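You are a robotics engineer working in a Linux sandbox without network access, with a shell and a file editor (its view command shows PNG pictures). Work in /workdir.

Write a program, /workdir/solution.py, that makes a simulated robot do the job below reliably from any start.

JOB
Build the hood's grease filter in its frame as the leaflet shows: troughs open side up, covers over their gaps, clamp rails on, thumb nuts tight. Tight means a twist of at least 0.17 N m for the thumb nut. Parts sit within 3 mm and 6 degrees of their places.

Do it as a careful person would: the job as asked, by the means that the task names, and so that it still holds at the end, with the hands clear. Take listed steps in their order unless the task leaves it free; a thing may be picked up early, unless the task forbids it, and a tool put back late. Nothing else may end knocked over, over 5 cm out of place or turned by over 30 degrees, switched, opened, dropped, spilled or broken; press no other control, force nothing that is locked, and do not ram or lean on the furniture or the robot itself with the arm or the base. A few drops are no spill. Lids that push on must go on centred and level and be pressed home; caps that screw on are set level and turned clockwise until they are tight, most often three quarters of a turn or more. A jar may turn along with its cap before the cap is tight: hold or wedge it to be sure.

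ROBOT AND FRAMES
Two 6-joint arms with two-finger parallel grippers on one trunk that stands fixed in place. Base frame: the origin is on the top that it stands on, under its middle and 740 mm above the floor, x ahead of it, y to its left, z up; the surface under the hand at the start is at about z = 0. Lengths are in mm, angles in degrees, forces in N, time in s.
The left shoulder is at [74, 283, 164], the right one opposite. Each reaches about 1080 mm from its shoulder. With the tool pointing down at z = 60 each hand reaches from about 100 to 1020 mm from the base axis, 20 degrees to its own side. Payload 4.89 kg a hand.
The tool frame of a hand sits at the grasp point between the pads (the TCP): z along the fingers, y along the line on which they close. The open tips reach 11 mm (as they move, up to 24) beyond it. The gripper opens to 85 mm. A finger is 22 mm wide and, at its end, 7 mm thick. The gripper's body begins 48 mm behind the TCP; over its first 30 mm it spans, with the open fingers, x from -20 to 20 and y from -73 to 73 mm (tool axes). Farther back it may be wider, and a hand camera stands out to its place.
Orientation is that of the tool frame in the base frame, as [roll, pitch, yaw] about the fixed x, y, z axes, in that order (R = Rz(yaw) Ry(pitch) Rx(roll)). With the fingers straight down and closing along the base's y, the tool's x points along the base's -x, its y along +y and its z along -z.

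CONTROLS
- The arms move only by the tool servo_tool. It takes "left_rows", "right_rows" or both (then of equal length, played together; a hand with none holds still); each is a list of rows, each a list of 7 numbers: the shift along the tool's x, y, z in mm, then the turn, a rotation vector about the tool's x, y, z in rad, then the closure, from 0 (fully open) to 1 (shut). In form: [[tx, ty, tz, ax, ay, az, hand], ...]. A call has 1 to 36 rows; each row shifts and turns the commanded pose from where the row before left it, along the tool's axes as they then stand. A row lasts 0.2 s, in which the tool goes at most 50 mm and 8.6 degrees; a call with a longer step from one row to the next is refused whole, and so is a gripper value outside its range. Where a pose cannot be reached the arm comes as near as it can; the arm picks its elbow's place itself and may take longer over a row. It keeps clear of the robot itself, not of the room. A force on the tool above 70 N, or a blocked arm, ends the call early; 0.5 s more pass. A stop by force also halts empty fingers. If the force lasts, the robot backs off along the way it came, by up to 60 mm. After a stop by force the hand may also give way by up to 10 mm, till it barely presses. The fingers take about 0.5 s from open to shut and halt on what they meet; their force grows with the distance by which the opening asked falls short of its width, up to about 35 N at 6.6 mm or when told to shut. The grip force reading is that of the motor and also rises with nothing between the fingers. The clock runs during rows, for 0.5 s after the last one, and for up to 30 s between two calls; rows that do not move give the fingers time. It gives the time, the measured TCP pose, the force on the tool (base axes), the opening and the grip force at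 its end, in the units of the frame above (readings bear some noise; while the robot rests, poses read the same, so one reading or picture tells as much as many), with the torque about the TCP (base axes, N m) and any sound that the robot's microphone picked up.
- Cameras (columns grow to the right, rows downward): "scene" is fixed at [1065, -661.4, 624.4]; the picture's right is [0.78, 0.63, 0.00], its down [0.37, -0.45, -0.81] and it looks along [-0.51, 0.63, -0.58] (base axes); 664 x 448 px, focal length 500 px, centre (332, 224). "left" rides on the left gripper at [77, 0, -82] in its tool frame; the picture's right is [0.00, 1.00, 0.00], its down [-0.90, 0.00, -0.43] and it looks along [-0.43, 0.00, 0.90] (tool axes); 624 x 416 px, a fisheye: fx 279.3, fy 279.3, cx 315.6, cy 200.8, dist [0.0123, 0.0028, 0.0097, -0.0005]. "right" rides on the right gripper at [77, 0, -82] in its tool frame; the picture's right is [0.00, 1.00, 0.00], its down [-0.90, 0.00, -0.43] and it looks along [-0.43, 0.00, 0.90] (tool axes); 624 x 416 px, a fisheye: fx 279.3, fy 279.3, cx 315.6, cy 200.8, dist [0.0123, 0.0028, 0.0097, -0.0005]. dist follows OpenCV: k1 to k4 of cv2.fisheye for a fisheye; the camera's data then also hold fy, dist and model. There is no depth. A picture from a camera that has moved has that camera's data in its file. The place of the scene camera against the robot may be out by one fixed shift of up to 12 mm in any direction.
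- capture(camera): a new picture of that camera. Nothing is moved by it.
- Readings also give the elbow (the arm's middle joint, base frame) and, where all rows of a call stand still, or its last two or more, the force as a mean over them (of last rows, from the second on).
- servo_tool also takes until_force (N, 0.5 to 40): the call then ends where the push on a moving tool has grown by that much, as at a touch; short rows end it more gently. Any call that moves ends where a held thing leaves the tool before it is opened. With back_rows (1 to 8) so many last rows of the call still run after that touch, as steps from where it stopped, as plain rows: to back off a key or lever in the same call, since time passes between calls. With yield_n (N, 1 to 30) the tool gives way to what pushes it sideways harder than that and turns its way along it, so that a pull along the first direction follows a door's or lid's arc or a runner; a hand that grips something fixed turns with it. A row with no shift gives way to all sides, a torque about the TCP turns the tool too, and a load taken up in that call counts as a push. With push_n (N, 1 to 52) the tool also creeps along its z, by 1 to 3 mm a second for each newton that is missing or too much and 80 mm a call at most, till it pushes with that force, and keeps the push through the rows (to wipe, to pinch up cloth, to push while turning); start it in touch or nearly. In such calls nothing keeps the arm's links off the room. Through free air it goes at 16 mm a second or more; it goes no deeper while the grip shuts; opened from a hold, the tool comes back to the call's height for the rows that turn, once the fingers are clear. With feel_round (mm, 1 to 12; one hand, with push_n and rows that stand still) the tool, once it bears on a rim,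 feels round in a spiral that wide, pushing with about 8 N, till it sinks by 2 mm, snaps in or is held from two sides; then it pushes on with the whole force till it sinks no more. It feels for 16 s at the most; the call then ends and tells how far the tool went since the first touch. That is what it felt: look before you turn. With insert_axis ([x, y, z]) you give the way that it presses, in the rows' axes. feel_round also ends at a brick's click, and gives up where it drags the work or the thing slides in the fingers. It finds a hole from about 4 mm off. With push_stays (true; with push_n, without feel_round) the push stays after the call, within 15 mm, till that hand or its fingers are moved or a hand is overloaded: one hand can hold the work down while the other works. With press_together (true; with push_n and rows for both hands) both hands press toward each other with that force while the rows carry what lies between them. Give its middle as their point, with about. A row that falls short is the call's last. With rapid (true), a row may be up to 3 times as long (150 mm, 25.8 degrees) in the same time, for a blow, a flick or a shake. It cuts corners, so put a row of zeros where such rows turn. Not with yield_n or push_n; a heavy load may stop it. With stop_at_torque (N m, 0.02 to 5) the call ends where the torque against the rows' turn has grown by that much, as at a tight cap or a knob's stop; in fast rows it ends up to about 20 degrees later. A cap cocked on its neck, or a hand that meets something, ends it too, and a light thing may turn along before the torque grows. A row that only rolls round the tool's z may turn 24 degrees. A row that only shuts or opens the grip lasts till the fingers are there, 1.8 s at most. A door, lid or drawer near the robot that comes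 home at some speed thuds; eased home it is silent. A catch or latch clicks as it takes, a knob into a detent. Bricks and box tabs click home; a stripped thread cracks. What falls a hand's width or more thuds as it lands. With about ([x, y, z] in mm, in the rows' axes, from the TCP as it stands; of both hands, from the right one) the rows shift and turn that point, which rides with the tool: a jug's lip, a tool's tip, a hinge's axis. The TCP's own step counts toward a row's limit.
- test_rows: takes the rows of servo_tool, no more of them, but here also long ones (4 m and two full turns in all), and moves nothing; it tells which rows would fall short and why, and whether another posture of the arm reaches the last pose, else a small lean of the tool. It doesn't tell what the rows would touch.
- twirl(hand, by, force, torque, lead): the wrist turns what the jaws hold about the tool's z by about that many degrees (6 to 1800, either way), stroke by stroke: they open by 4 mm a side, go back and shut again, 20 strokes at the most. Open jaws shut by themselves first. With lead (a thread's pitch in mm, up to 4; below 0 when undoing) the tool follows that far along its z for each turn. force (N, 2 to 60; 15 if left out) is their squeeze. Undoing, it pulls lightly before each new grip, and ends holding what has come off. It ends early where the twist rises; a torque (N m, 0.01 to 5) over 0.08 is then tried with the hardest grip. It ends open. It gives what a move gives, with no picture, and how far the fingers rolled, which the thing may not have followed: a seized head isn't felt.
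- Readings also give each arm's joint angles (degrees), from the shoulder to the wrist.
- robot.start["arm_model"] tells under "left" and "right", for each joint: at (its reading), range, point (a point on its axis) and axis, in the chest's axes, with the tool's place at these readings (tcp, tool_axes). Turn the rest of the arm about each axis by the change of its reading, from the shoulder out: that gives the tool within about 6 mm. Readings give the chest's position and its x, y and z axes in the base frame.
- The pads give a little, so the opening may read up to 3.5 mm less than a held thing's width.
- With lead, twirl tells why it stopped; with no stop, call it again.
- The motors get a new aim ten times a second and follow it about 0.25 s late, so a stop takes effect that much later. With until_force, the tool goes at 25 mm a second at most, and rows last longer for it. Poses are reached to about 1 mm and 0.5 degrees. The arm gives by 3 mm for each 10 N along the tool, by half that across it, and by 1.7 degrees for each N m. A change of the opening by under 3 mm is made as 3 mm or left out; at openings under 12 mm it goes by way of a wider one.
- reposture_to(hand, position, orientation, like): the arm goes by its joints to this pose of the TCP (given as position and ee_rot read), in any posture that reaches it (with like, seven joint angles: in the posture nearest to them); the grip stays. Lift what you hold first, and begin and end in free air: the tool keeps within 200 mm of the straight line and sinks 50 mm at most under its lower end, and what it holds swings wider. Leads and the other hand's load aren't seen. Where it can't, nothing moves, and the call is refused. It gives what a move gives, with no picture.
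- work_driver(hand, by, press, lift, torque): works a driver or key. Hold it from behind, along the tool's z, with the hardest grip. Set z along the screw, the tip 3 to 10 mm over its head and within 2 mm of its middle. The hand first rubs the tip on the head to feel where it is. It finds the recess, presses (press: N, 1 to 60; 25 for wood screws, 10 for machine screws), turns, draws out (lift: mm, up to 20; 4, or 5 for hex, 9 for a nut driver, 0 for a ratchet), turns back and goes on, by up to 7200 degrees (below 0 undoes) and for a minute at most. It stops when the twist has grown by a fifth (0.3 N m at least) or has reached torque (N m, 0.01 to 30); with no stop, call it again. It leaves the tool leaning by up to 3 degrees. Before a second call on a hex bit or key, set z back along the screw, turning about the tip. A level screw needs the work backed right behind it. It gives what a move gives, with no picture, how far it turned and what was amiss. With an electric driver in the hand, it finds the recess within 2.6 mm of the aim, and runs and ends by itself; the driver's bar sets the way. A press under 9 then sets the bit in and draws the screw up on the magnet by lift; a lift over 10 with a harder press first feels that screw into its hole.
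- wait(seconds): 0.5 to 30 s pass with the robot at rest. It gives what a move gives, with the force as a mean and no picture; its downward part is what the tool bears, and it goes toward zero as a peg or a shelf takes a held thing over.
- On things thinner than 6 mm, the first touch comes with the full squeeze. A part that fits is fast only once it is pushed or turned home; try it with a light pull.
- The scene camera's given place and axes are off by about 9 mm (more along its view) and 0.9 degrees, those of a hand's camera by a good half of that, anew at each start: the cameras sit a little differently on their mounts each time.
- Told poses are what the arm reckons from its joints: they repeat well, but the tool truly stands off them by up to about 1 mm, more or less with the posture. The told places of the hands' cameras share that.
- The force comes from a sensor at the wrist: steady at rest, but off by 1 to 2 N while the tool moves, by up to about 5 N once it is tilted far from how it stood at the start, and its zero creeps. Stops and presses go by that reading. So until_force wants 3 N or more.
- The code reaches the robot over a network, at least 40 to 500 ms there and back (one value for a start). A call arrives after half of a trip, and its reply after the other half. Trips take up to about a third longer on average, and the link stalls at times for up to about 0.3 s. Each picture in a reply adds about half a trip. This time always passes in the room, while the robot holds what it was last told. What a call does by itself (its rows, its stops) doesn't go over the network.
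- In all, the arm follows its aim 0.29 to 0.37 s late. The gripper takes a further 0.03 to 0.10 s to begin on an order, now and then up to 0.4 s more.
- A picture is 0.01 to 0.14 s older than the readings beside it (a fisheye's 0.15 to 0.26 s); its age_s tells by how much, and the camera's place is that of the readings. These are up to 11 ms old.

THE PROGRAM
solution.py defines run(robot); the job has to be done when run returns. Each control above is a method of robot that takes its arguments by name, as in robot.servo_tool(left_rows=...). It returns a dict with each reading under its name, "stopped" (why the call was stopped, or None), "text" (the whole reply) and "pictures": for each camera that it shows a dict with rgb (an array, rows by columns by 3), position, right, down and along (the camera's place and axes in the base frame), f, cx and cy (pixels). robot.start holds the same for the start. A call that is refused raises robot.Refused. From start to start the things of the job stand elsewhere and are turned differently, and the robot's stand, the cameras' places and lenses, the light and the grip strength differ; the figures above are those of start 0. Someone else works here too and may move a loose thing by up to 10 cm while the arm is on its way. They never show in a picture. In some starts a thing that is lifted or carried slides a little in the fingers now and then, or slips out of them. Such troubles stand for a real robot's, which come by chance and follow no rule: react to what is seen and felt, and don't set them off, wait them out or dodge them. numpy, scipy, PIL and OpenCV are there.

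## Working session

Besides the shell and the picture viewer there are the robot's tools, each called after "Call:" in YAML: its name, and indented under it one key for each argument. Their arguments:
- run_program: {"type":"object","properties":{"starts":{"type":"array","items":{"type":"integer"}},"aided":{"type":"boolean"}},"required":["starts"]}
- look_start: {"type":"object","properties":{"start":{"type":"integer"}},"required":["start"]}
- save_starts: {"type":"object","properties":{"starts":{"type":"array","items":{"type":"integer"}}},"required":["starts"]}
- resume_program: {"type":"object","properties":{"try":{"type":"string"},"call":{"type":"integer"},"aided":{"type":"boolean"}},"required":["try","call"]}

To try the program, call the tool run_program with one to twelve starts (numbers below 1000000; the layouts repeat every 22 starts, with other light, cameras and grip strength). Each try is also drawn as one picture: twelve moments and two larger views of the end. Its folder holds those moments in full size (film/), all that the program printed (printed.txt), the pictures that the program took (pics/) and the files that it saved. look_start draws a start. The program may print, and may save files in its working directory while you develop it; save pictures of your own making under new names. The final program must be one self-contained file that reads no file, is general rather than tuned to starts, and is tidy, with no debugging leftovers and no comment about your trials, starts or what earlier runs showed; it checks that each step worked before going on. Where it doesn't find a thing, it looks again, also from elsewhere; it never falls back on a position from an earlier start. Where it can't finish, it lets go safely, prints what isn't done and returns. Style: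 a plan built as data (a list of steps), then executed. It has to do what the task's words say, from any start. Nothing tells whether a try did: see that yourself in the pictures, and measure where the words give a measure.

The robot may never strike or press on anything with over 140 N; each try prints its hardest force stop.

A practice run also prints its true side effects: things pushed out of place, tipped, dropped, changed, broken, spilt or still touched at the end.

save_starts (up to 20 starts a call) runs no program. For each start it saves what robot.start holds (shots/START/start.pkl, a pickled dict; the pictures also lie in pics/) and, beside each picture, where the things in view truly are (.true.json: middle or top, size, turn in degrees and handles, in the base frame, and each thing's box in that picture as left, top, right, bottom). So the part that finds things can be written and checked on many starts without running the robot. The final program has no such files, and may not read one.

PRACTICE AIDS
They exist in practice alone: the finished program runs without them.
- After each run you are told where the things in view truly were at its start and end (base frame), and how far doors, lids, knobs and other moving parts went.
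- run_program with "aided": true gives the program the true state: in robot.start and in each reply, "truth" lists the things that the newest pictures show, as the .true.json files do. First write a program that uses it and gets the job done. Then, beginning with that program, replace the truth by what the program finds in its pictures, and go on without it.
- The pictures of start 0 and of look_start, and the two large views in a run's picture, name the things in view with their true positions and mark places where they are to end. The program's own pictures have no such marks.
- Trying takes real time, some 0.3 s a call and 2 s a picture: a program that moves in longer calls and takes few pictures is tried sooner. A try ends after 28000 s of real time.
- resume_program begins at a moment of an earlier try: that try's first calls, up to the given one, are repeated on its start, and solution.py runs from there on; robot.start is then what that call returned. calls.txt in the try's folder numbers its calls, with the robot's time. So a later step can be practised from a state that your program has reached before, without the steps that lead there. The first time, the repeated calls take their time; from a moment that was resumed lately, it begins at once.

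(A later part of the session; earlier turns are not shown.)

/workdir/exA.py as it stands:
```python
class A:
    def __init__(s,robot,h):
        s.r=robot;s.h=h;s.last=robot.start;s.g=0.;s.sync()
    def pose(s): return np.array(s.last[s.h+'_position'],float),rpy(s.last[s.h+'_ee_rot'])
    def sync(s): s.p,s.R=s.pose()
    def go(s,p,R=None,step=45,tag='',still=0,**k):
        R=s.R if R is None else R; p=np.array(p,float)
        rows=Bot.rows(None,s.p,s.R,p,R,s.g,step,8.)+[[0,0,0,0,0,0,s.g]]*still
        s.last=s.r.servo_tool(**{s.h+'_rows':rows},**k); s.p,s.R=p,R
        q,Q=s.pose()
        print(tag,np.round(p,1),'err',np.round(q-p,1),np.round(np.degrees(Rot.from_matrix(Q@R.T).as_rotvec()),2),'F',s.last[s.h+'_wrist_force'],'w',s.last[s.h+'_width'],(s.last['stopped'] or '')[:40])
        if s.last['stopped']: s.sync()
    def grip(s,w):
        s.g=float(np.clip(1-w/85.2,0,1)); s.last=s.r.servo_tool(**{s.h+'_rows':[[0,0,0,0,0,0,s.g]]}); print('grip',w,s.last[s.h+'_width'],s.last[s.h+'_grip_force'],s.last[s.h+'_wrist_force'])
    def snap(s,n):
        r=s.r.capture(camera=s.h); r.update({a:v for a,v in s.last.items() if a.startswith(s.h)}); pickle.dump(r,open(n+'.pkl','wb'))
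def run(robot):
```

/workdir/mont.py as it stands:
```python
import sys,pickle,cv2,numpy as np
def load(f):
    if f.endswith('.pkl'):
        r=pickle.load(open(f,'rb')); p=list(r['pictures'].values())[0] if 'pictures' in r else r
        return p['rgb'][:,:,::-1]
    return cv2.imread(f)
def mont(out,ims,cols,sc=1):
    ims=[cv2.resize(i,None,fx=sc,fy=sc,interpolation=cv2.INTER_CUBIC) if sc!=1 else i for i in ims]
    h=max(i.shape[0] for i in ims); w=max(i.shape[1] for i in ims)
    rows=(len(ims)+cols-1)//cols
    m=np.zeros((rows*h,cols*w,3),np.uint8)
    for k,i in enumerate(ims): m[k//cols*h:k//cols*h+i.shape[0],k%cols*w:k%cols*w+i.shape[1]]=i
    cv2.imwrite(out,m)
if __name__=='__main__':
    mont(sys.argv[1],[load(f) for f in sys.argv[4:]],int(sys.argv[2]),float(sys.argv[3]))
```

Call:
run_program:
  starts: [0,22,44,66]
  aided: true

```text
start 0: the program crashed; ended at 0 s after 0 calls; force stops 0; side effects: none; picture: runs/009_start0/film.png
truly, at the start (base frame, mm): filter frame middle [507.0, 16.0, 24.0], turned 95.0 degrees; baffle trough middle [571.0, -295.0, 17.0], turned 90.0 degrees; baffle trough middle [505.0, -295.0, 17.0], turned 90.0 degrees; baffle trough middle [439.0, -295.0, 17.0], turned 90.0 degrees; baffle trough middle [373.0, -295.0, 17.0], turned 90.0 degrees; baffle cover middle [503.0, 325.0, 17.0], turned 91.0 degrees; baffle cover middle [437.0, 324.0, 17.0], turned 91.0 degrees; baffle cover middle [371.0, 322.0, 17.0], turned 91.0 degrees; clamp rail middle [635.0, 329.0, 26.0], turned 91.0 degrees; clamp rail middle [569.0, 327.0, 26.0], turned 91.0 degrees; thumb nut middle [654.0, -439.0, 12.0], turned 9.0 degrees; thumb nut middle [584.0, -480.0, 8.0], turned -32.0 degrees; thumb nut middle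 [684.0, -52.0, 8.0], turned -95.0 degrees; thumb nut middle [624.0, -180.0, 16.0], turned -45.0 degrees; cover board middle [503.0, 325.0, 4.0], turned 91.0 degrees; trough board middle [505.0, -295.0, 4.0], turned 90.0 degrees
truly, at the end (base frame, mm): filter frame middle [507.0, 16.0, 24.0], turned 95.0 degrees; baffle trough middle [571.0, -295.0, 17.0], turned 90.0 degrees; baffle trough middle [505.0, -295.0, 17.0], turned 90.0 degrees; baffle trough middle [439.0, -295.0, 17.0], turned 90.0 degrees; baffle trough middle [373.0, -295.0, 17.0], turned 90.0 degrees; baffle cover middle [503.0, 325.0, 17.0], turned 91.0 degrees; baffle cover middle [437.0, 324.0, 17.0], turned 91.0 degrees; baffle cover middle [371.0, 322.0, 17.0], turned 91.0 degrees; clamp rail middle [635.0, 329.0, 26.0], turned 91.0 degrees; clamp rail middle [569.0, 327.0, 26.0], turned 91.0 degrees; thumb nut middle [654.0, -439.0, 12.0], turned 9.0 degrees; thumb nut middle [584.0, -480.0, 8.0], turned -32.0 degrees; thumb nut middle [684.0, -52.0, 8.0], turned -95.0 degrees; thumb nut middle [624.0, -180.0, 16.0], turned -45.0 degrees; cover board middle [503.0, 325.0, 4.0], turned 91.0 degrees; trough board middle [505.0, -295.0, 4.0], turned 90.0 degrees
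Traceback (most recent call last):
  File "solution.py", line 54
    import os
    ^^^^^^
IndentationError: expected an indented block after function definition on line 53

start 22: the program crashed; ended at 0 s after 0 calls; force stops 0; side effects: none; picture: runs/009_start22/film.png
truly, at the start (base frame, mm): filter frame middle [507.0, 16.0, 24.0], turned 95.0 degrees; baffle trough middle [571.0, -295.0, 17.0], turned 90.0 degrees; baffle trough middle [505.0, -295.0, 17.0], turned 90.0 degrees; baffle trough middle [439.0, -295.0, 17.0], turned 90.0 degrees; baffle trough middle [373.0, -295.0, 17.0], turned 90.0 degrees; baffle cover middle [503.0, 325.0, 17.0], turned 91.0 degrees; baffle cover middle [437.0, 324.0, 17.0], turned 91.0 degrees; baffle cover middle [371.0, 322.0, 17.0], turned 91.0 degrees; clamp rail middle [635.0, 329.0, 26.0], turned 91.0 degrees; clamp rail middle [569.0, 327.0, 26.0], turned 91.0 degrees; thumb nut middle [654.0, -439.0, 12.0], turned 9.0 degrees; thumb nut middle [584.0, -480.0, 8.0], turned -32.0 degrees; thumb nut middle [684.0, -52.0, 8.0], turned -95.0 degrees; thumb nut middle [624.0, -180.0, 16.0], turned -45.0 degrees; cover board middle [503.0, 325.0, 4.0], turned 91.0 degrees; trough board middle [505.0, -295.0, 4.0], turned 90.0 degrees
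truly, at the end (base frame, mm): filter frame middle [507.0, 16.0, 24.0], turned 95.0 degrees; baffle trough middle [571.0, -295.0, 17.0], turned 90.0 degrees; baffle trough middle [505.0, -295.0, 17.0], turned 90.0 degrees; baffle trough middle [439.0, -295.0, 17.0], turned 90.0 degrees; baffle trough middle [373.0, -295.0, 17.0], turned 90.0 degrees; baffle cover middle [503.0, 325.0, 17.0], turned 91.0 degrees; baffle cover middle [437.0, 324.0, 17.0], turned 91.0 degrees; baffle cover middle [371.0, 322.0, 17.0], turned 91.0 degrees; clamp rail middle [635.0, 329.0, 26.0], turned 91.0 degrees; clamp rail middle [569.0, 327.0, 26.0], turned 91.0 degrees; thumb nut middle [654.0, -439.0, 12.0], turned 9.0 degrees; thumb nut middle [584.0, -480.0, 8.0], turned -32.0 degrees; thumb nut middle [684.0, -52.0, 8.0], turned -95.0 degrees; thumb nut middle [624.0, -180.0, 16.0], turned -45.0 degrees; cover board middle [503.0, 325.0, 4.0], turned 91.0 degrees; trough board middle [505.0, -295.0, 4.0], turned 90.0 degrees
Traceback (most recent call last):
  File "solution.py", line 54
    import os
    ^^^^^^
IndentationError: expected an indented block after function definition on line 53

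start 44: the program crashed; ended at 0 s after 0 calls; force stops 0; side effects: none; picture: runs/009_start44/film.png
truly, at the start (base frame, mm): filter frame middle [507.0, 16.0, 24.0], turned 95.0 degrees; baffle trough middle [571.0, -295.0, 17.0], turned 90.0 degrees; baffle trough middle [505.0, -295.0, 17.0], turned 90.0 degrees; baffle trough middle [439.0, -295.0, 17.0], turned 90.0 degrees; baffle trough middle [373.0, -295.0, 17.0], turned 90.0 degrees; baffle cover middle [503.0, 325.0, 17.0], turned 91.0 degrees; baffle cover middle [437.0, 324.0, 17.0], turned 91.0 degrees; baffle cover middle [371.0, 322.0, 17.0], turned 91.0 degrees; clamp rail middle [635.0, 329.0, 26.0], turned 91.0 degrees; clamp rail middle [569.0, 327.0, 26.0], turned 91.0 degrees; thumb nut middle [654.0, -439.0, 12.0], turned 9.0 degrees; thumb nut middle [584.0, -480.0, 8.0], turned -32.0 degrees; thumb nut middle [684.0, -52.0, 8.0], turned -95.0 degrees; thumb nut middle [624.0, -180.0, 16.0], turned -45.0 degrees; cover board middle [503.0, 325.0, 4.0], turned 91.0 degrees; trough board middle [505.0, -295.0, 4.0], turned 90.0 degrees
truly, at the end (base frame, mm): filter frame middle [507.0, 16.0, 24.0], turned 95.0 degrees; baffle trough middle [571.0, -295.0, 17.0], turned 90.0 degrees; baffle trough middle [505.0, -295.0, 17.0], turned 90.0 degrees; baffle trough middle [439.0, -295.0, 17.0], turned 90.0 degrees; baffle trough middle [373.0, -295.0, 17.0], turned 90.0 degrees; baffle cover middle [503.0, 325.0, 17.0], turned 91.0 degrees; baffle cover middle [437.0, 324.0, 17.0], turned 91.0 degrees; baffle cover middle [371.0, 322.0, 17.0], turned 91.0 degrees; clamp rail middle [635.0, 329.0, 26.0], turned 91.0 degrees; clamp rail middle [569.0, 327.0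, 26.0], turned 91.0 degrees; thumb nut middle [654.0, -439.0, 12.0], turned 9.0 degrees; thumb nut middle [584.0, -480.0, 8.0], turned -32.0 degrees; thumb nut middle [684.0, -52.0, 8.0], turned -95.0 degrees; thumb nut middle [624.0, -180.0, 16.0], turned -45.0 degrees; cover board middle [503.0, 325.0, 4.0], turned 91.0 degrees; trough board middle [505.0, -295.0, 4.0], turned 90.0 degrees
Traceback (most recent call last):
  File "solution.py", line 54
    import os
    ^^^^^^
IndentationError: expected an indented block after function definition on line 53

start 66: the program crashed; ended at 0 s after 0 calls; force stops 0; side effects: none; picture: runs/009_start66/film.png
truly, at the start (base frame, mm): filter frame middle [507.0, 16.0, 24.0], turned 95.0 degrees; baffle trough middle [571.0, -295.0, 17.0], turned 90.0 degrees; baffle trough middle [505.0, -295.0, 17.0], turned 90.0 degrees; baffle trough middle [439.0, -295.0, 17.0], turned 90.0 degrees; baffle trough middle [373.0, -295.0, 17.0], turned 90.0 degrees; baffle cover middle [503.0, 325.0, 17.0], turned 91.0 degrees; baffle cover middle [437.0, 324.0, 17.0], turned 91.0 degrees; baffle cover middle [371.0, 322.0, 17.0], turned 91.0 degrees; clamp rail middle [635.0, 329.0, 26.0], turned 91.0 degrees; clamp rail middle [569.0, 327.0, 26.0], turned 91.0 degrees; thumb nut middle [654.0, -439.0, 12.0], turned 9.0 degrees; thumb nut middle [584.0, -480.0, 8.0], turned -32.0 degrees; thumb nut middle [684.0, -52.0, 8.0], turned -95.0 degrees; thumb nut middle [624.0, -180.0, 16.0], turned -45.0 degrees; trough board middle [505.0, -295.0, 4.0], turned 90.0 degrees; cover board middle [503.0, 325.0, 4.0], turned 91.0 degrees
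truly, at the end (base frame, mm): filter frame middle [507.0, 16.0, 24.0], turned 95.0 degrees; baffle trough middle [571.0, -295.0, 17.0], turned 90.0 degrees; baffle trough middle [505.0, -295.0, 17.0], turned 90.0 degrees; baffle trough middle [439.0, -295.0, 17.0], turned 90.0 degrees; baffle trough middle [373.0, -295.0, 17.0], turned 90.0 degrees; baffle cover middle [503.0, 325.0, 17.0], turned 91.0 degrees; baffle cover middle [437.0, 324.0, 17.0], turned 91.0 degrees; baffle cover middle [371.0, 322.0, 17.0], turned 91.0 degrees; clamp rail middle [635.0, 329.0, 26.0], turned 91.0 degrees; clamp rail middle [569.0, 327.0, 26.0], turned 91.0 degrees; thumb nut middle [654.0, -439.0, 12.0], turned 9.0 degrees; thumb nut middle [584.0, -480.0, 8.0], turned -32.0 degrees; thumb nut middle [684.0, -52.0, 8.0], turned -95.0 degrees; thumb nut middle [624.0, -180.0, 16.0], turned -45.0 degrees; trough board middle [505.0, -295.0, 4.0], turned 90.0 degrees; cover board middle [503.0, 325.0, 4.0], turned 91.0 degrees
Traceback (most recent call last):
  File "solution.py", line 54
    import os
    ^^^^^^
IndentationError: expected an indented block after function definition on line 53
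```

```bash
cd /workdir; sed -n 1,16p ex3.py > exA.py; tail -2 exA.py | cut -c1-80; cat base.py exA.py ex6.py > solution.py; python3 -m py_compile solution.py && python3 -m pyflakes solution.py 2>&1 | head -3; echo ok
```

```text
    def snap(s,n):
        r=s.r.capture(camera=s.h); r.update({a:v for a,v in s.last.items() if a.
python3.13: No module named pyflakes
ok
```

Call:
run_program:
  starts: [0,22,44,66]
  aided: true

```text
start 0: the program ran to its end; ended at 120 s after 46 calls; force stops 0; side effects: filter nut2 is still touched; picture: runs/010_start0/film.png
truly, at the start (base frame, mm): filter frame middle [507.0, 16.0, 24.0], turned 95.0 degrees; baffle trough middle [571.0, -295.0, 17.0], turned 90.0 degrees; baffle trough middle [505.0, -295.0, 17.0], turned 90.0 degrees; baffle trough middle [439.0, -295.0, 17.0], turned 90.0 degrees; baffle trough middle [373.0, -295.0, 17.0], turned 90.0 degrees; baffle cover middle [503.0, 325.0, 17.0], turned 91.0 degrees; baffle cover middle [437.0, 324.0, 17.0], turned 91.0 degrees; baffle cover middle [371.0, 322.0, 17.0], turned 91.0 degrees; clamp rail middle [635.0, 329.0, 26.0], turned 91.0 degrees; clamp rail middle [569.0, 327.0, 26.0], turned 91.0 degrees; thumb nut middle [654.0, -439.0, 12.0], turned 9.0 degrees; thumb nut middle [584.0, -480.0, 8.0], turned -32.0 degrees; thumb nut middle [684.0, -52.0, 8.0], turned -95.0 degrees; thumb nut middle [624.0, -180.0, 16.0], turned -45.0 degrees; cover board middle [503.0, 325.0, 4.0], turned 91.0 degrees; trough board middle [505.0, -295.0, 4.0], turned 90.0 degrees
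truly, at the end (base frame, mm): filter frame middle [507.0, 15.0, 24.0], turned 95.0 degrees; baffle trough middle [571.0, -295.0, 17.0], turned 90.0 degrees; baffle trough middle [505.0, -295.0, 17.0], turned 90.0 degrees; baffle trough middle [439.0, -295.0, 17.0], turned 90.0 degrees; baffle trough middle [373.0, -295.0, 17.0], turned 90.0 degrees; baffle cover middle [503.0, 325.0, 17.0], turned 91.0 degrees; baffle cover middle [437.0, 324.0, 17.0], turned 91.0 degrees; baffle cover middle [371.0, 322.0, 17.0], turned 91.0 degrees; clamp rail middle [543.0, -4.0, 36.0], turned 162.0 degrees; clamp rail middle [569.0, 327.0, 26.0], turned 91.0 degrees; thumb nut middle [654.0, -439.0, 12.0], turned 9.0 degrees; thumb nut middle [612.0, -97.0, 43.0], turned 77.0 degrees; thumb nut middle [684.0, -52.0, 8.0], turned -95.0 degrees; thumb nut middle [624.0, -180.0, 16.0], turned -45.0 degrees; trough board middle [505.0, -295.0, 4.0], turned 90.0 degrees; cover board middle [503.0, 325.0, 4.0], turned 91.0 degrees
4.1 None []
[([612.0, -96.0, 48.0], -158.0, 0)]
turn 52.7 [612.1, -95.8, 67.3] 44.7 F [-0.2, 0.2, 4.0] T 0.04 24.3 34.1 None []
back 57.0 [612.3, -95.7, 65.7] -80.0 F [0.4, 0.7, 1.0] T 0.04 24.9 30.2 None []
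turn 60.4 [612.0, -95.9, 65.2] 44.7 F [0.1, 1.3, 4.1] T 0.05 24.9 29.8 None []
back 64.6 [611.9, -95.2, 63.9] -79.8 F [-1.0, -0.1, 0.4] T 0.04 24.3 29.6 None []
turn 68.0 [611.7, -96.1, 63.1] 44.7 F [-3.9, -1.9, 4.1] T 0.04 24.3 30.1 None []
back 73.2 [612.3, -95.7, 61.9] -79.9 F [-0.9, 1.0, 0.7] T 0.02 23.1 34.4 None []
[([612.0, -96.0, 46.0], -147.0, 0)]
turn 77.2 [612.1, -96.0, 61.4] 44.8 F [-1.0, 0.9, 3.6] T 0.04 23.1 34.4 None []
back 82.0 [612.0, -95.2, 59.8] -80.1 F [-0.7, 0.8, 0.3] T 0.01 24.0 34.1 None []
turn 85.5 [612.5, -95.4, 59.1] 44.7 F [-0.9, 0.6, 3.5] T 0.03 23.1 31.8 None []
back 89.7 [612.1, -95.6, 57.6] -79.8 F [-0.8, -0.4, 0.8] T 0.04 24.3 28.3 None []
turn 93.1 [611.9, -96.3, 56.7] 44.6 F [-4.0, -2.1, 3.5] T 0.04 24.3 28.6 None []
back 98.0 [612.0, -95.6, 56.2] -80.1 F [-1.0, 0.4, 2.9] T -0.01 24.9 29.1 None []
[([612.0, -96.0, 44.0], -126.0, 0)]
turn 103.0 [612.2, -96.1, 56.0] 44.6 F [-1.4, 0.5, 4.1] T 0.04 24.9 28.8 None []
back 107.0 [612.7, -96.0, 56.1] -79.9 F [0.2, -0.6, 5.1] T 0.0 24.3 29.8 None []
turn 111.3 [612.1, -96.0, 56.0] 45.0 F [-4.5, -1.9, 6.3] T 0.05 24.3 29.2 None []
back 116.5 [612.4, -95.3, 56.2] -79.8 F [-1.9, 0.3, 5.6] T 0.03 22.8 34.7 None []
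turn 118.2 [612.8, -95.8, 56.2] -126.2 F [-1.9, -0.3, 2.1] T -0.21 22.8 34.8 stopped in row 4 (right hand): the torque grew by the amount asked; the commanded pose is now the measured one []
clock: 118.2
left_position: [695.6, 423.1, 226.9]
left_ee_rot: [179.9, 0.1, 158.3]
left_wrist_force: [0.0, 0.1, 0.1]
left_wrist_torque: [-0.05, 0.0, -0.03]
left_width: 17.1
left_grip_force: 0.1
left_joint angles: [-12.5, 19.4, 0.0, 84.9, 104.3, 90.0, -34.2]
left_elbow: [198.9, 444.0, 565.0]
right_position: [612.8, -95.8, 56.2]
right_ee_rot: [-180.0, 0.0, -126.2]
right_wrist_force: [-1.9, -0.3, 2.1]
right_wrist_torque: [0.02, -0.05, -0.21]
right_width: 22.8
right_grip_force: 34.8
right_joint angles: [18.3, 30.0, 0.0, 96.7, 126.6, 90.0, -35.4]
right_elbow: [259.0, -347.1, 531.9]
right joints allow a turn about the tool's z of: [210.0, -140.0]
chest position: [-0.0, -0.0, 164.1]
chest axes: [[1.0, 0.0, 0.0], [0.0, 1.0, 0.0], [0.0, 0.0, 1.0]]
stopped in row 4 (right hand): the torque grew by the amount asked; the commanded pose is now the measured one
[([612.0, -97.0, 43.0], 77.0, 0)]

start 22: the program ran to its end; ended at 189 s after 30 calls; force stops 0; side effects: none; picture: runs/010_start22/film.png
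truly, at the start (base frame, mm): filter frame middle [507.0, 16.0, 24.0], turned 95.0 degrees; baffle trough middle [571.0, -295.0, 17.0], turned 90.0 degrees; baffle trough middle [505.0, -295.0, 17.0], turned 90.0 degrees; baffle trough middle [439.0, -295.0, 17.0], turned 90.0 degrees; baffle trough middle [373.0, -295.0, 17.0], turned 90.0 degrees; baffle cover middle [503.0, 325.0, 17.0], turned 91.0 degrees; baffle cover middle [437.0, 324.0, 17.0], turned 91.0 degrees; baffle cover middle [371.0, 322.0, 17.0], turned 91.0 degrees; clamp rail middle [635.0, 329.0, 26.0], turned 91.0 degrees; clamp rail middle [569.0, 327.0, 26.0], turned 91.0 degrees; thumb nut middle [654.0, -439.0, 12.0], turned 9.0 degrees; thumb nut middle [584.0, -480.0, 8.0], turned -32.0 degrees; thumb nut middle [684.0, -52.0, 8.0], turned -95.0 degrees; thumb nut middle [624.0, -180.0, 16.0], turned -45.0 degrees; cover board middle [503.0, 325.0, 4.0], turned 91.0 degrees; trough board middle [505.0, -295.0, 4.0], turned 90.0 degrees
truly, at the end (base frame, mm): filter frame middle [507.0, 15.0, 24.0], turned 95.0 degrees; baffle trough middle [571.0, -295.0, 17.0], turned 90.0 degrees; baffle trough middle [505.0, -295.0, 17.0], turned 90.0 degrees; baffle trough middle [439.0, -295.0, 17.0], turned 90.0 degrees; baffle trough middle [373.0, -295.0, 17.0], turned 90.0 degrees; baffle cover middle [503.0, 325.0, 17.0], turned 91.0 degrees; baffle cover middle [437.0, 324.0, 17.0], turned 91.0 degrees; clamp rail middle [527.0, -51.0, 37.0], turned -180.0 degrees; clamp rail middle [569.0, 327.0, 26.0], turned 91.0 degrees; thumb nut middle [654.0, -439.0, 12.0], turned 9.0 degrees; thumb nut middle [612.0, -97.0, 43.0], turned 70.0 degrees; thumb nut middle [684.0, -52.0, 8.0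], turned -95.0 degrees; thumb nut middle [624.0, -180.0, 16.0], turned -45.0 degrees; trough board middle [505.0, -295.0, 4.0], turned 90.0 degrees; cover board middle [503.0, 325.0, 4.0], turned 91.0 degrees; orange work t-shirt middle [338.0, 618.0, 44.0], its own corners (two of the hem, then the upper outer ends) [[330.0, 712.0, 3.0], [356.0, 608.0, 2.0], [209.0, 699.0, 12.0], [397.0, 687.0, 1.0]], the middle of its top edge [306.0, 508.0, 5.0], 12% lying open
.2  -11.04] F [-0.4, -0.5, -3.0] w 11.8 
 [ 518.2 -104.5   98. ] err [13.6 49.6 -0.8] [ -0.1   -0.2  -11.04] F [-0.6, 0.0, -2.7] w 11.8 
set [ 518.2 -104.5   73. ] err [13.8 49.8  1.6] [ -0.2   -0.9  -11.04] F [-1.1, 0.6, 2.3] w 11.8 
grip 17 18.1 1.3 [-0.5, 2.6, 0.8]
 [ 518.2 -104.5  153. ] err [13.  49.7 -0.3] [  0.2   -0.   -10.94] F [-0.7, -0.2, 0.0] w 17.8 
 [500. 350. 250.] err [98.8 45.1 -0.5] [ -0.3    0.03 -10.8 ] F [-1.3, -1.2, 0.1] w 17.0 
 [ 584.2 -479.8  100. ] err [-1.1  0.2 -0.3] [ 0.1 -0.1  0. ] F [0.2, 0.2, 0.1] w 39.6 
 [ 584.2 -479.8   29. ] err [-0.7  0.4 -0.6] [ 0.1 -0.  -0. ] F [0.4, -0.5, 0.7] w 39.6 
grip 15 24.1 26.6 [0.2, -0.3, 0.8]
 [ 584.2 -479.8  130. ] err [-0.5  0.  -0.4] [ 0.1 -0.  -0. ] F [-0.1, -0.4, -0.5] w 24.1 
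 [612.7 -95.6 130. ] err [-0.5  0.4 -0.2] [-0.02  0.1  -0.1 ] F [0.1, -0.3, -0.6] w 24.1 
 [612.7 -95.6  86. ] err [-0.3  0.1 -0.3] [-0.12  0.08 -0.  ] F [-0.1, 0.1, 0.2] w 24.1 
 [612.7 -95.6  85. ] err [-0.3  0.1 -0.6] [-0.12  0.08 -0.  ] F [0.1, -0.2, 0.0] w 24.1 
set [612.7 -95.6  55. ] err [-0.2  0.  14.3] [-0.12  0.08 -0.  ] F [0.1, -0.3, 0.7] w 24.1 stopped in row 7 (right hand): the force
[([613.0, -96.0, 49.0], 71.0, 0)]
clock: 101.8
right_position: [612.2, -95.0, 65.3]
right_ee_rot: [-179.5, -0.3, 99.8]
right_wrist_force: [0.1, -0.2, -0.1]
right_mean force: [0.18, -0.36, -0.11]
right_wrist_torque: [0.03, 0.0, 0.01]
right_width: 35.9
right_grip_force: 0.2
right_joint angles: [18.2, 29.3, 0.0, 96.0, 124.9, 89.6, 98.5]
right_elbow: [255.0, -347.8, 535.2]
fingers rolled: 1080.0
strokes: 7
[([612.0, -96.0, 46.0], 77.0, 0)]
clock: 163.2
right_position: [611.9, -95.6, 62.8]
right_ee_rot: [-179.5, 0.1, 50.2]
right_wrist_force: [0.1, 0.1, 0.4]
right_mean force: [0.33, 0.03, 0.28]
right_wrist_torque: [0.0, -0.01, -0.01]
right_width: 35.1
right_grip_force: 0.1
right_joint angles: [18.2, 29.4, 0.0, 96.3, 125.4, 89.6, 148.0]
right_elbow: [255.9, -348.0, 534.0]
fingers rolled: 950.0
strokes: 6
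[([612.0, -97.0, 43.0], -152.0, 0)]
clock: 187.4
right_position: [612.0, -96.6, 61.8]
right_ee_rot: [180.0, -0.9, 136.9]
right_wrist_force: [0.5, 0.2, 0.6]
right_mean force: [0.55, 0.19, 0.52]
right_wrist_torque: [-0.01, 0.05, 0.0]
right_width: 35.1
right_grip_force: 0.1
right_joint angles: [18.0, 29.5, 0.0, 96.4, 125.4, 89.3, 61.2]
right_elbow: [257.0, -349.0, 534.0]
fingers rolled: 133.0
strokes: 3
stopped: the twist at the wrist rose to the torque asked for
[([612.0, -97.0, 43.0], 70.0, 0)]
[([612.0, -97.0, 43.0], 70.0, 0)]

start 44: the program ran to its end; ended at 112 s after 46 calls; force stops 0; side effects: filter nut2 is still touched; picture: runs/010_start44/film.png
truly, at the start (base frame, mm): filter frame middle [507.0, 16.0, 24.0], turned 95.0 degrees; baffle trough middle [571.0, -295.0, 17.0], turned 90.0 degrees; baffle trough middle [505.0, -295.0, 17.0], turned 90.0 degrees; baffle trough middle [439.0, -295.0, 17.0], turned 90.0 degrees; baffle trough middle [373.0, -295.0, 17.0], turned 90.0 degrees; baffle cover middle [503.0, 325.0, 17.0], turned 91.0 degrees; baffle cover middle [437.0, 324.0, 17.0], turned 91.0 degrees; baffle cover middle [371.0, 322.0, 17.0], turned 91.0 degrees; clamp rail middle [635.0, 329.0, 26.0], turned 91.0 degrees; clamp rail middle [569.0, 327.0, 26.0], turned 91.0 degrees; thumb nut middle [654.0, -439.0, 12.0], turned 9.0 degrees; thumb nut middle [584.0, -480.0, 8.0], turned -32.0 degrees; thumb nut middle [684.0, -52.0, 8.0], turned -95.0 degrees; thumb nut middle [624.0, -180.0, 16.0], turned -45.0 degrees; cover board middle [503.0, 325.0, 4.0], turned 91.0 degrees; trough board middle [505.0, -295.0, 4.0], turned 90.0 degrees
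truly, at the end (base frame, mm): filter frame middle [507.0, 16.0, 24.0], turned 95.0 degrees; baffle trough middle [571.0, -295.0, 17.0], turned 90.0 degrees; baffle trough middle [505.0, -295.0, 17.0], turned 90.0 degrees; baffle trough middle [439.0, -295.0, 17.0], turned 90.0 degrees; baffle trough middle [373.0, -295.0, 17.0], turned 90.0 degrees; baffle cover middle [503.0, 325.0, 17.0], turned 91.0 degrees; clamp rail middle [532.0, -44.0, 35.0], turned 172.0 degrees; clamp rail middle [569.0, 327.0, 26.0], turned 91.0 degrees; thumb nut middle [654.0, -439.0, 12.0], turned 9.0 degrees; thumb nut middle [612.0, -97.0, 43.0], turned 106.0 degrees; thumb nut middle [684.0, -52.0, 8.0], turned -95.0 degrees; thumb nut middle [624.0, -180.0, 16.0], turned -45.0 degrees; trough board middle [505.0, -295.0, 4.0], turned 90.0 degrees; cover board middle [503.0, 325.0, 4.0], turned 91.0 degrees; orange work t-shirt middle [338.0, 618.0, 44.0], its own corners (two of the hem, then the upper outer ends) [[330.0, 712.0, 3.0], [356.0, 608.0, 2.0], [209.0, 699.0, 12.0], [397.0, 687.0, 1.0]], the middle of its top edge [306.0, 508.0, 5.0], 12% lying open; leaflet middle [187.0, 70.0, 133.0], turned 82.0 degrees
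one []
[([612.0, -96.0, 48.0], -158.0, 0)]
turn 48.4 [611.3, -97.3, 68.3] 44.9 F [-3.8, -3.8, 2.9] T 0.02 23.0 29.3 None []
back 53.6 [611.6, -96.0, 67.7] -80.0 F [-0.6, 0.0, 0.1] T -0.01 24.6 30.3 None []
turn 56.5 [611.4, -96.9, 67.2] 44.7 F [-2.9, -3.8, 0.8] T 0.03 23.0 27.5 None []
back 61.8 [611.7, -95.9, 67.0] -80.2 F [-0.3, 0.2, 0.3] T -0.02 24.6 31.0 None []
turn 64.8 [611.2, -97.1, 66.4] 44.8 F [-3.9, -3.7, 3.4] T 0.02 23.0 27.2 None []
back 70.0 [611.7, -96.2, 65.9] -80.0 F [-0.4, -0.2, -0.4] T -0.01 24.6 30.2 None []
[([612.0, -97.0, 46.0], -113.0, 0)]
turn 73.3 [611.7, -96.8, 64.9] 44.9 F [0.2, -3.1, 0.0] T 0.02 23.0 27.9 None []
back 77.5 [611.7, -96.1, 64.7] -79.9 F [-2.2, -0.5, -0.1] T -0.02 24.6 24.0 None []
turn 80.4 [611.3, -97.0, 63.8] 45.0 F [-3.8, -3.4, 0.8] T 0.02 23.0 27.6 None []
back 85.0 [611.6, -96.0, 63.8] -80.0 F [-1.8, -0.6, 1.3] T -0.02 24.6 24.6 None []
turn 88.0 [611.3, -97.2, 63.1] 45.0 F [-3.5, -4.2, 0.9] T 0.02 23.0 29.0 None []
back 92.6 [611.7, -95.6, 62.9] -80.1 F [-0.7, 0.2, 0.4] T 0.01 24.6 24.6 None []
[([612.0, -96.0, 44.0], -68.0, 0)]
turn 96.0 [611.3, -97.0, 62.3] 44.8 F [-4.1, -3.1, 0.9] T 0.02 22.6 29.6 None []
back 100.7 [611.8, -95.9, 62.1] -80.0 F [-0.4, -0.2, 0.4] T 0.02 24.6 24.5 None []
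turn 103.7 [611.5, -97.0, 61.6] 44.8 F [-4.5, -3.7, 3.8] T 0.02 23.0 28.2 None []
back 108.3 [611.4, -96.0, 61.1] -80.1 F [-1.3, -0.7, 0.5] T 0.02 24.6 25.1 None []
turn 110.7 [611.4, -96.2, 60.3] 131.2 F [0.8, 1.1, 0.9] T 0.0 24.6 27.4 stopped in row 8 (right hand): the torque grew by the amount asked; the commanded pose is now the measured one []
clock: 110.7
left_position: [613.2, 399.8, 220.2]
left_ee_rot: [179.9, 0.1, 167.6]
left_wrist_force: [-0.3, -0.3, -0.2]
left_wrist_torque: [0.09, -0.07, -0.03]
left_width: 17.2
left_grip_force: 0.0
left_joint angles: [-11.9, 8.7, 0.0, 99.4, 108.2, 90.1, -24.2]
left_elbow: [124.1, 425.9, 584.0]
right_position: [611.4, -96.2, 60.3]
right_ee_rot: [-179.8, 0.1, 131.2]
right_wrist_force: [0.8, 1.1, 0.9]
right_wrist_torque: [0.01, 0.14, 0.0]
right_width: 24.6
right_grip_force: 27.4
right_joint angles: [18.4, 29.6, 0.0, 96.6, 126.0, 90.2, 67.2]
right_elbow: [257.0, -347.0, 534.1]
right joints allow a turn about the tool's z of: [110.0, -230.0]
chest position: [-0.1, 0.1, 163.9]
chest axes: [[1.0, 0.0, 0.0], [0.0, 1.0, 0.0], [0.0, 0.0, 1.0]]
stopped in row 8 (right hand): the torque grew by the amount asked; the commanded pose is now the measured one
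[([612.0, -97.0, 43.0], 106.0, 0)]

start 66: the program ran to its end; ended at 152 s after 66 calls; force stops 0; side effects: none; picture: runs/010_start66/film.png
truly, at the start (base frame, mm): filter frame middle [507.0, 16.0, 24.0], turned 95.0 degrees; baffle trough middle [571.0, -295.0, 17.0], turned 90.0 degrees; baffle trough middle [505.0, -295.0, 17.0], turned 90.0 degrees; baffle trough middle [439.0, -295.0, 17.0], turned 90.0 degrees; baffle trough middle [373.0, -295.0, 17.0], turned 90.0 degrees; baffle cover middle [503.0, 325.0, 17.0], turned 91.0 degrees; baffle cover middle [437.0, 324.0, 17.0], turned 91.0 degrees; baffle cover middle [371.0, 322.0, 17.0], turned 91.0 degrees; clamp rail middle [635.0, 329.0, 26.0], turned 91.0 degrees; clamp rail middle [569.0, 327.0, 26.0], turned 91.0 degrees; thumb nut middle [654.0, -439.0, 12.0], turned 9.0 degrees; thumb nut middle [584.0, -480.0, 8.0], turned -32.0 degrees; thumb nut middle [684.0, -52.0, 8.0], turned -95.0 degrees; thumb nut middle [624.0, -180.0, 16.0], turned -45.0 degrees; trough board middle [505.0, -295.0, 4.0], turned 90.0 degrees; cover board middle [503.0, 325.0, 4.0], turned 91.0 degrees
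truly, at the end (base frame, mm): filter frame middle [507.0, 16.0, 24.0], turned 95.0 degrees; baffle trough middle [571.0, -295.0, 17.0], turned 90.0 degrees; baffle trough middle [505.0, -295.0, 17.0], turned 90.0 degrees; baffle trough middle [439.0, -295.0, 17.0], turned 90.0 degrees; baffle trough middle [373.0, -295.0, 17.0], turned 90.0 degrees; baffle cover middle [503.0, 325.0, 17.0], turned 91.0 degrees; baffle cover middle [437.0, 324.0, 17.0], turned 91.0 degrees; baffle cover middle [371.0, 322.0, 17.0], turned 91.0 degrees; clamp rail middle [541.0, -9.0, 35.0], turned 164.0 degrees; clamp rail middle [569.0, 327.0, 26.0], turned 91.0 degrees; thumb nut middle [654.0, -439.0, 12.0], turned 9.0 degrees; thumb nut middle [594.0, -157.0, 11.0], turned -115.0 degrees; thumb nut middle [684.0, -52.0, 8.0], turned -95.0 degrees; thumb nut middle [624.0, -180.0, 16.0], turned -45.0 degrees; trough board middle [505.0, -295.0, 4.0], turned 90.0 degrees; cover board middle [503.0, 325.0, 4.0], turned 91.0 degrees
14.8 None []
back 51.6 [612.8, -94.9, 72.5] -80.0 F [0.4, -0.1, 0.1] T 0.0 14.8 0.1 None []
[]
turn 54.4 [612.9, -94.9, 72.1] 44.8 F [0.2, -0.3, 0.2] T 0.02 14.8 0.0 None []
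back 58.3 [613.1, -94.9, 72.0] -79.8 F [0.5, 0.3, 0.3] T 0.01 14.8 0.0 None []
turn 61.0 [613.0, -95.0, 70.7] 44.7 F [0.3, 0.3, 0.1] T 0.02 14.8 0.1 None []
back 64.9 [612.3, -95.2, 71.3] -80.3 F [0.4, 0.3, -0.1] T 0.01 14.8 0.0 None []
turn 67.5 [612.7, -95.2, 69.8] 44.7 F [0.7, -0.1, 0.1] T 0.02 14.8 0.0 None []
back 71.4 [613.1, -95.4, 69.8] -80.0 F [0.3, -0.1, 0.0] T -0.01 14.8 0.2 None []
[]
turn 74.2 [613.0, -95.1, 68.8] 44.7 F [0.4, 0.3, 0.1] T 0.01 14.8 0.0 None []
back 78.1 [612.9, -94.8, 69.3] -80.2 F [0.5, 0.2, 0.2] T 0.01 14.8 0.1 None []
turn 80.9 [612.9, -94.9, 67.9] 45.0 F [0.3, 0.4, 0.2] T 0.01 14.8 0.1 None []
back 84.8 [613.0, -94.7, 67.8] -80.3 F [0.4, 0.5, 0.2] T 0.0 14.8 0.0 None []
turn 87.6 [613.0, -94.7, 66.6] 44.9 F [0.5, 0.2, -0.1] T 0.01 14.8 0.1 None []
back 91.5 [612.8, -94.5, 67.0] -79.8 F [0.3, 0.1, 0.0] T 0.01 14.8 0.1 None []
[]
turn 94.2 [612.8, -95.1, 65.7] 45.0 F [0.3, 0.2, 0.4] T -0.01 14.8 0.1 None []
back 98.1 [612.5, -94.9, 65.9] -79.9 F [-0.1, 0.2, 0.4] T 0.01 14.8 0.0 None []
turn 100.8 [612.6, -95.1, 64.9] 44.9 F [0.2, 0.1, 0.3] T 0.02 14.8 0.1 None []
back 104.7 [613.1, -95.3, 64.9] -80.2 F [0.6, 0.0, -0.3] T 0.02 14.8 0.0 None []
turn 107.4 [612.9, -95.3, 63.6] 44.9 F [0.3, 0.3, 0.5] T 0.02 14.8 0.0 None []
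back 111.3 [612.4, -95.3, 63.7] -80.0 F [0.2, 0.3, 0.1] T 0.01 14.8 0.0 None []
[]
turn 114.1 [612.7, -94.9, 62.7] 44.7 F [0.4, -0.2, 0.1] T 0.0 14.8 0.0 None []
back 118.0 [612.7, -94.7, 62.6] -79.9 F [0.5, 0.1, 0.1] T 0.0 15.1 0.1 None []
turn 120.7 [612.5, -94.7, 61.3] 44.8 F [0.5, 0.0, 0.7] T 0.0 15.1 0.1 None []
back 124.5 [612.6, -95.0, 61.7] -80.0 F [0.3, 0.3, -0.4] T 0.01 15.1 0.1 None []
turn 127.2 [612.8, -95.1, 60.6] 44.8 F [0.2, -0.1, -0.3] T 0.02 15.1 0.0 None []
back 131.1 [612.5, -94.9, 60.8] -80.0 F [0.4, 0.1, 0.0] T 0.04 15.1 0.0 None []
[]
turn 134.1 [612.5, -95.0, 59.4] 45.1 F [0.5, -0.1, -0.2] T 0.01 15.1 0.3 None []
back 138.0 [612.7, -95.4, 59.6] -80.2 F [0.3, -0.1, 0.2] T 0.02 15.1 0.1 None []
turn 140.7 [612.7, -95.1, 58.9] 44.8 F [0.6, -0.1, -0.1] T 0.0 15.1 0.0 None []
back 144.6 [612.5, -94.9, 58.6] -79.8 F [0.5, -0.2, 0.1] T 0.01 15.1 0.1 None []
turn 147.3 [612.5, -95.1, 58.1] 44.9 F [0.9, -0.1, 0.0] T 0.01 15.1 0.0 None []
back 151.2 [613.1, -95.7, 57.7] -80.3 F [0.0, 0.2, 0.0] T -0.01 15.1 0.1 None []
[]
[]
```

```bash
cd /workdir; head -24 runs/010_start66/printed.txt | cut -c1-220; head -6 runs/010_start0/printed.txt | cut -c1-200; python3 mont.py view/a.png 2 1 runs/010_start66/n_hover.pkl runs/010_start66/n_set.pkl runs/010_start44/n_hover.pkl runs/010_start44/n_set.pkl
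```

```text
over [635.2 328.4 110. ] err [0.5 0.2 0.4] [-0.   0.2  0. ] F [-0.3, 0.8, 0.6] w 30.4 
down [635.2 328.4  52.5] err [ 0.2 -0.2 -0.2] [-0.   0.2  0.1] F [-0.6, 0.6, -0.6] w 29.9 
grip 1 12.1 28.4 [-0.8, 0.8, 0.4]
lift [635.2 328.4 125. ] err [ 0.   0.  -0.2] [-0.   0.2  0.1] F [-0.4, 0.6, -3.0] w 12.1 
 [ 518.2 -104.5  125. ] err [25.7 94.4 -0.1] [ -0.2    0.02 -20.44] F [-0.3, 0.4, -2.6] w 12.1 
 [ 518.2 -104.5   98. ] err [25.9 94.3 18.8] [ -0.2    0.02 -20.54] F [-0.6, 0.0, -2.1] w 12.1 
set [ 518.2 -104.5   73. ] err [25.8 94.4 43.8] [ -0.2    0.02 -20.54] F [-0.2, -0.1, -2.1] w 12.1 
clock: 23.8
left_position: [544.0, -10.1, 116.8]
left_ee_rot: [-179.8, 0.0, 164.8]
left_wrist_force: [-0.4, 0.0, -2.2]
left_mean force: [-0.49, 0.13, -2.15]
left_wrist_torque: [0.01, -0.05, 0.01]
left_width: 12.1
left_grip_force: 28.6
left_joint angles: [29.6, 26.3, 0.0, 92.1, 118.4, 89.8, 14.5]
left_elbow: [220.1, 321.0, 544.9]
left hand out of reach, approached as far as the arm can: row 1, 2, 3 (row 1: the arm would meet the robot's body; short by 0.0 mm and 0.0 degrees)
right_position: [547.3, -124.7, 263.2]
right_ee_rot: [-180.0, 0.0, 179.9]
right_wrist_force: [0.3, 0.1, 0.1]
right_mean force: [0.08, 0.04, 0.1]
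right_wrist_torque: [-0.02, 0.05, 0.0]
right_width: 85.2
over [635.2 328.4 110. ] err [ 0.2 -0.3 -0.4] [-0.   0.2 -0.3] F [-0.3, 0.1, 0.2] w 29.7 
down [635.2 328.4  52.5] err [-0.1 -0.4 -0.6] [ 0.1  0.2 -0.1] F [0.2, 0.0, 0.2] w 29.7 
grip 1 12.0 34.2 [-0.4, -0.3, -0.3]
lift [635.2 328.4 125. ] err [-0.6 -0.1 -0.4] [-0.   0.2 -0.1] F [0.0, 0.3, -2.4] w 12.0 
 [ 518.2 -104.5  125. ] err [26.1 98.8 -0.5] [ -0.1    0.01 -21.74] F [0.1, 0.1, -2.4] w 12.0 
 [ 518.2 -104.5   98. ] err [26.3 99.4  0. ] [ -0.11  -0.09 -21.84] F [-0.2, 0.4, -2.4] w 12.0 
```

View /workdir/view/a.png

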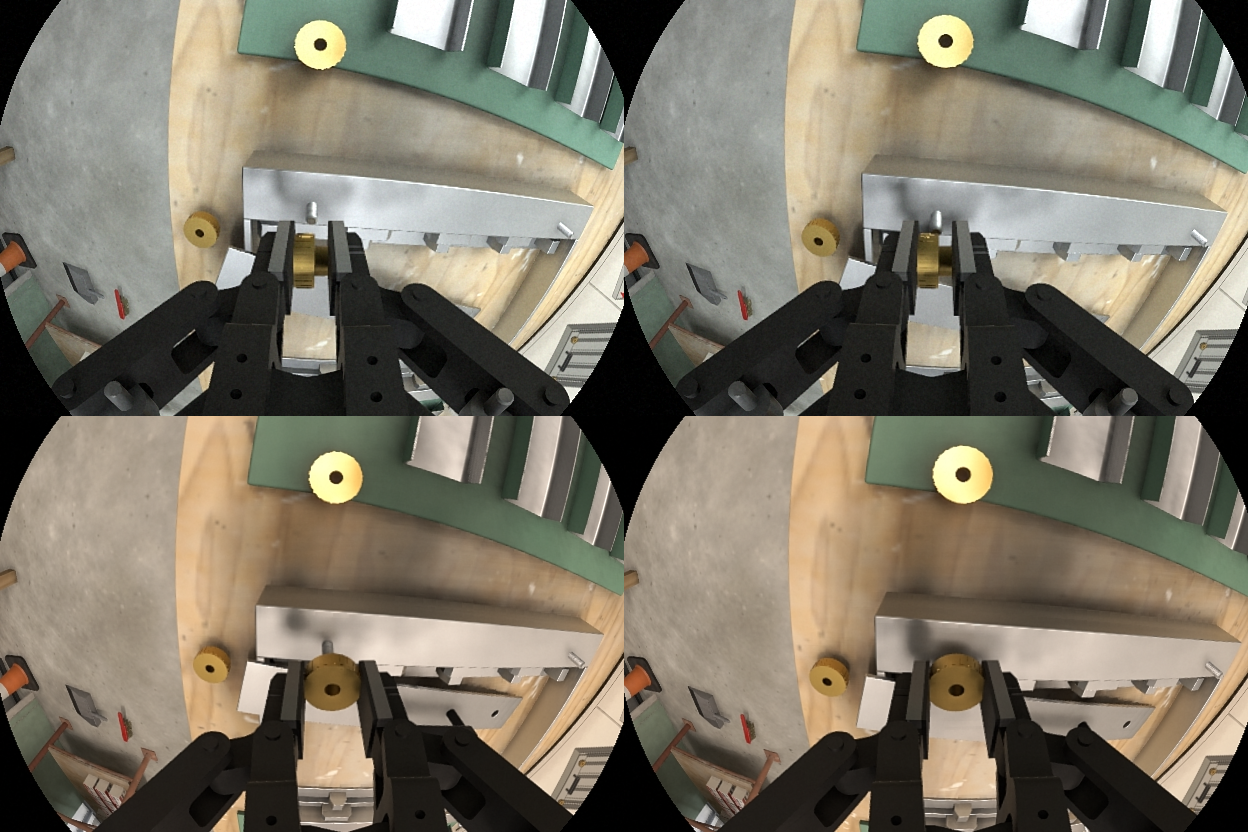

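```bash
cd /workdir; sed -n 25,42p runs/010_start66/printed.txt | cut -c1-260; python3 mont.py view/a.png 3 0.6 runs/010_start66/film/*; ls runs/010_start66/film; cat runs/010_start66/calls.txt | sed -n 12,26p | tr '\n' ';'
```

```text
right_grip_force: 0.1
right_joint angles: [17.6, 9.4, 0.0, 92.1, 101.5, 90.0, 17.7]
right_elbow: [124.0, -392.0, 583.1]
left joints allow a turn about the tool's z of: [180.0, -160.0]
chest position: [-0.1, 0.1, 163.9]

set [544.  -10.1  73. ] err [ 0.   0.  43.8] [0. 0. 0.] F [-0.5, 0.3, -2.2] w 12.1 
grip 17 17.7 0.2 [-0.9, 0.3, 0.4]
 [544.  -10.1 153. ] err [-0.9  0.2 44.7] [ 0.07 -0.12 -0.1 ] F [-2.8, 2.1, -1.7] w 17.2 
 [500. 350. 250.] err [-0.1 -0.5 45.2] [-0.  -0.2 -0.1] F [-0.4, 1.4, 0.5] w 17.7 
 [ 584.2 -479.8  100. ] err [0.2 0.3 0.4] [-0.   0.  -0.1] F [0.5, 0.0, -0.2] w 40.0 
 [ 584.2 -479.8   29. ] err [0.3 0.  0.8] [-0.2  0.  -0.1] F [0.4, -0.9, 1.2] w 40.5 
grip 15 14.8 15.0 [0.6, -0.3, 2.0]
 [ 584.2 -479.8  130. ] err [-0.3  0.7  0.1] [ 0.1 -0.  -0.1] F [0.7, 0.2, -1.1] w 14.8 
 [612.7 -95.6 130. ] err [-0.5  0.8 -0.4] [0.06 0.21 0.2 ] F [0.3, -0.2, -0.3] w 14.8 
 [612.7 -95.6  86. ] err [-0.1  0.5  0.2] [0.06 0.21 0.  ] F [0.4, 0.0, -0.1] w 14.8 
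 [612.7 -95.6  85. ] err [-0.2  0.6 -0.1] [0.06 0.21 0.  ] F [0.4, 0.1, 0.1] w 14.8 
set [612.7 -95.6  55. ] err [ 0.3  1.1 19. ] [0.16 0.23 0.1 ] F [-0.1, 1.7, 0.5] w 14.8 stopped in row 6 (right hand): the force
00_0s.png
01_11s.png
02_29s.png
03_41s.png
04_54s.png
05_68s.png
06_81s.png
07_94s.png
08_107s.png
09_121s.png
10_134s.png
11_152s.png
12 27.0 s servo_tool;13 29.5 s servo_tool;14 32.1 s servo_tool;15 33.6 s servo_tool;16 34.9 s servo_tool;17 36.4 s servo_tool;18 39.7 s servo_tool;19 40.8 s servo_tool;20 41.9 s servo_tool;21 41.9 s capture;22 43.8 s servo_tool;23 43.9 s capture;24 44.2 s capture;25 44.3 s test_rows;26 47.3 s servo_tool;
```

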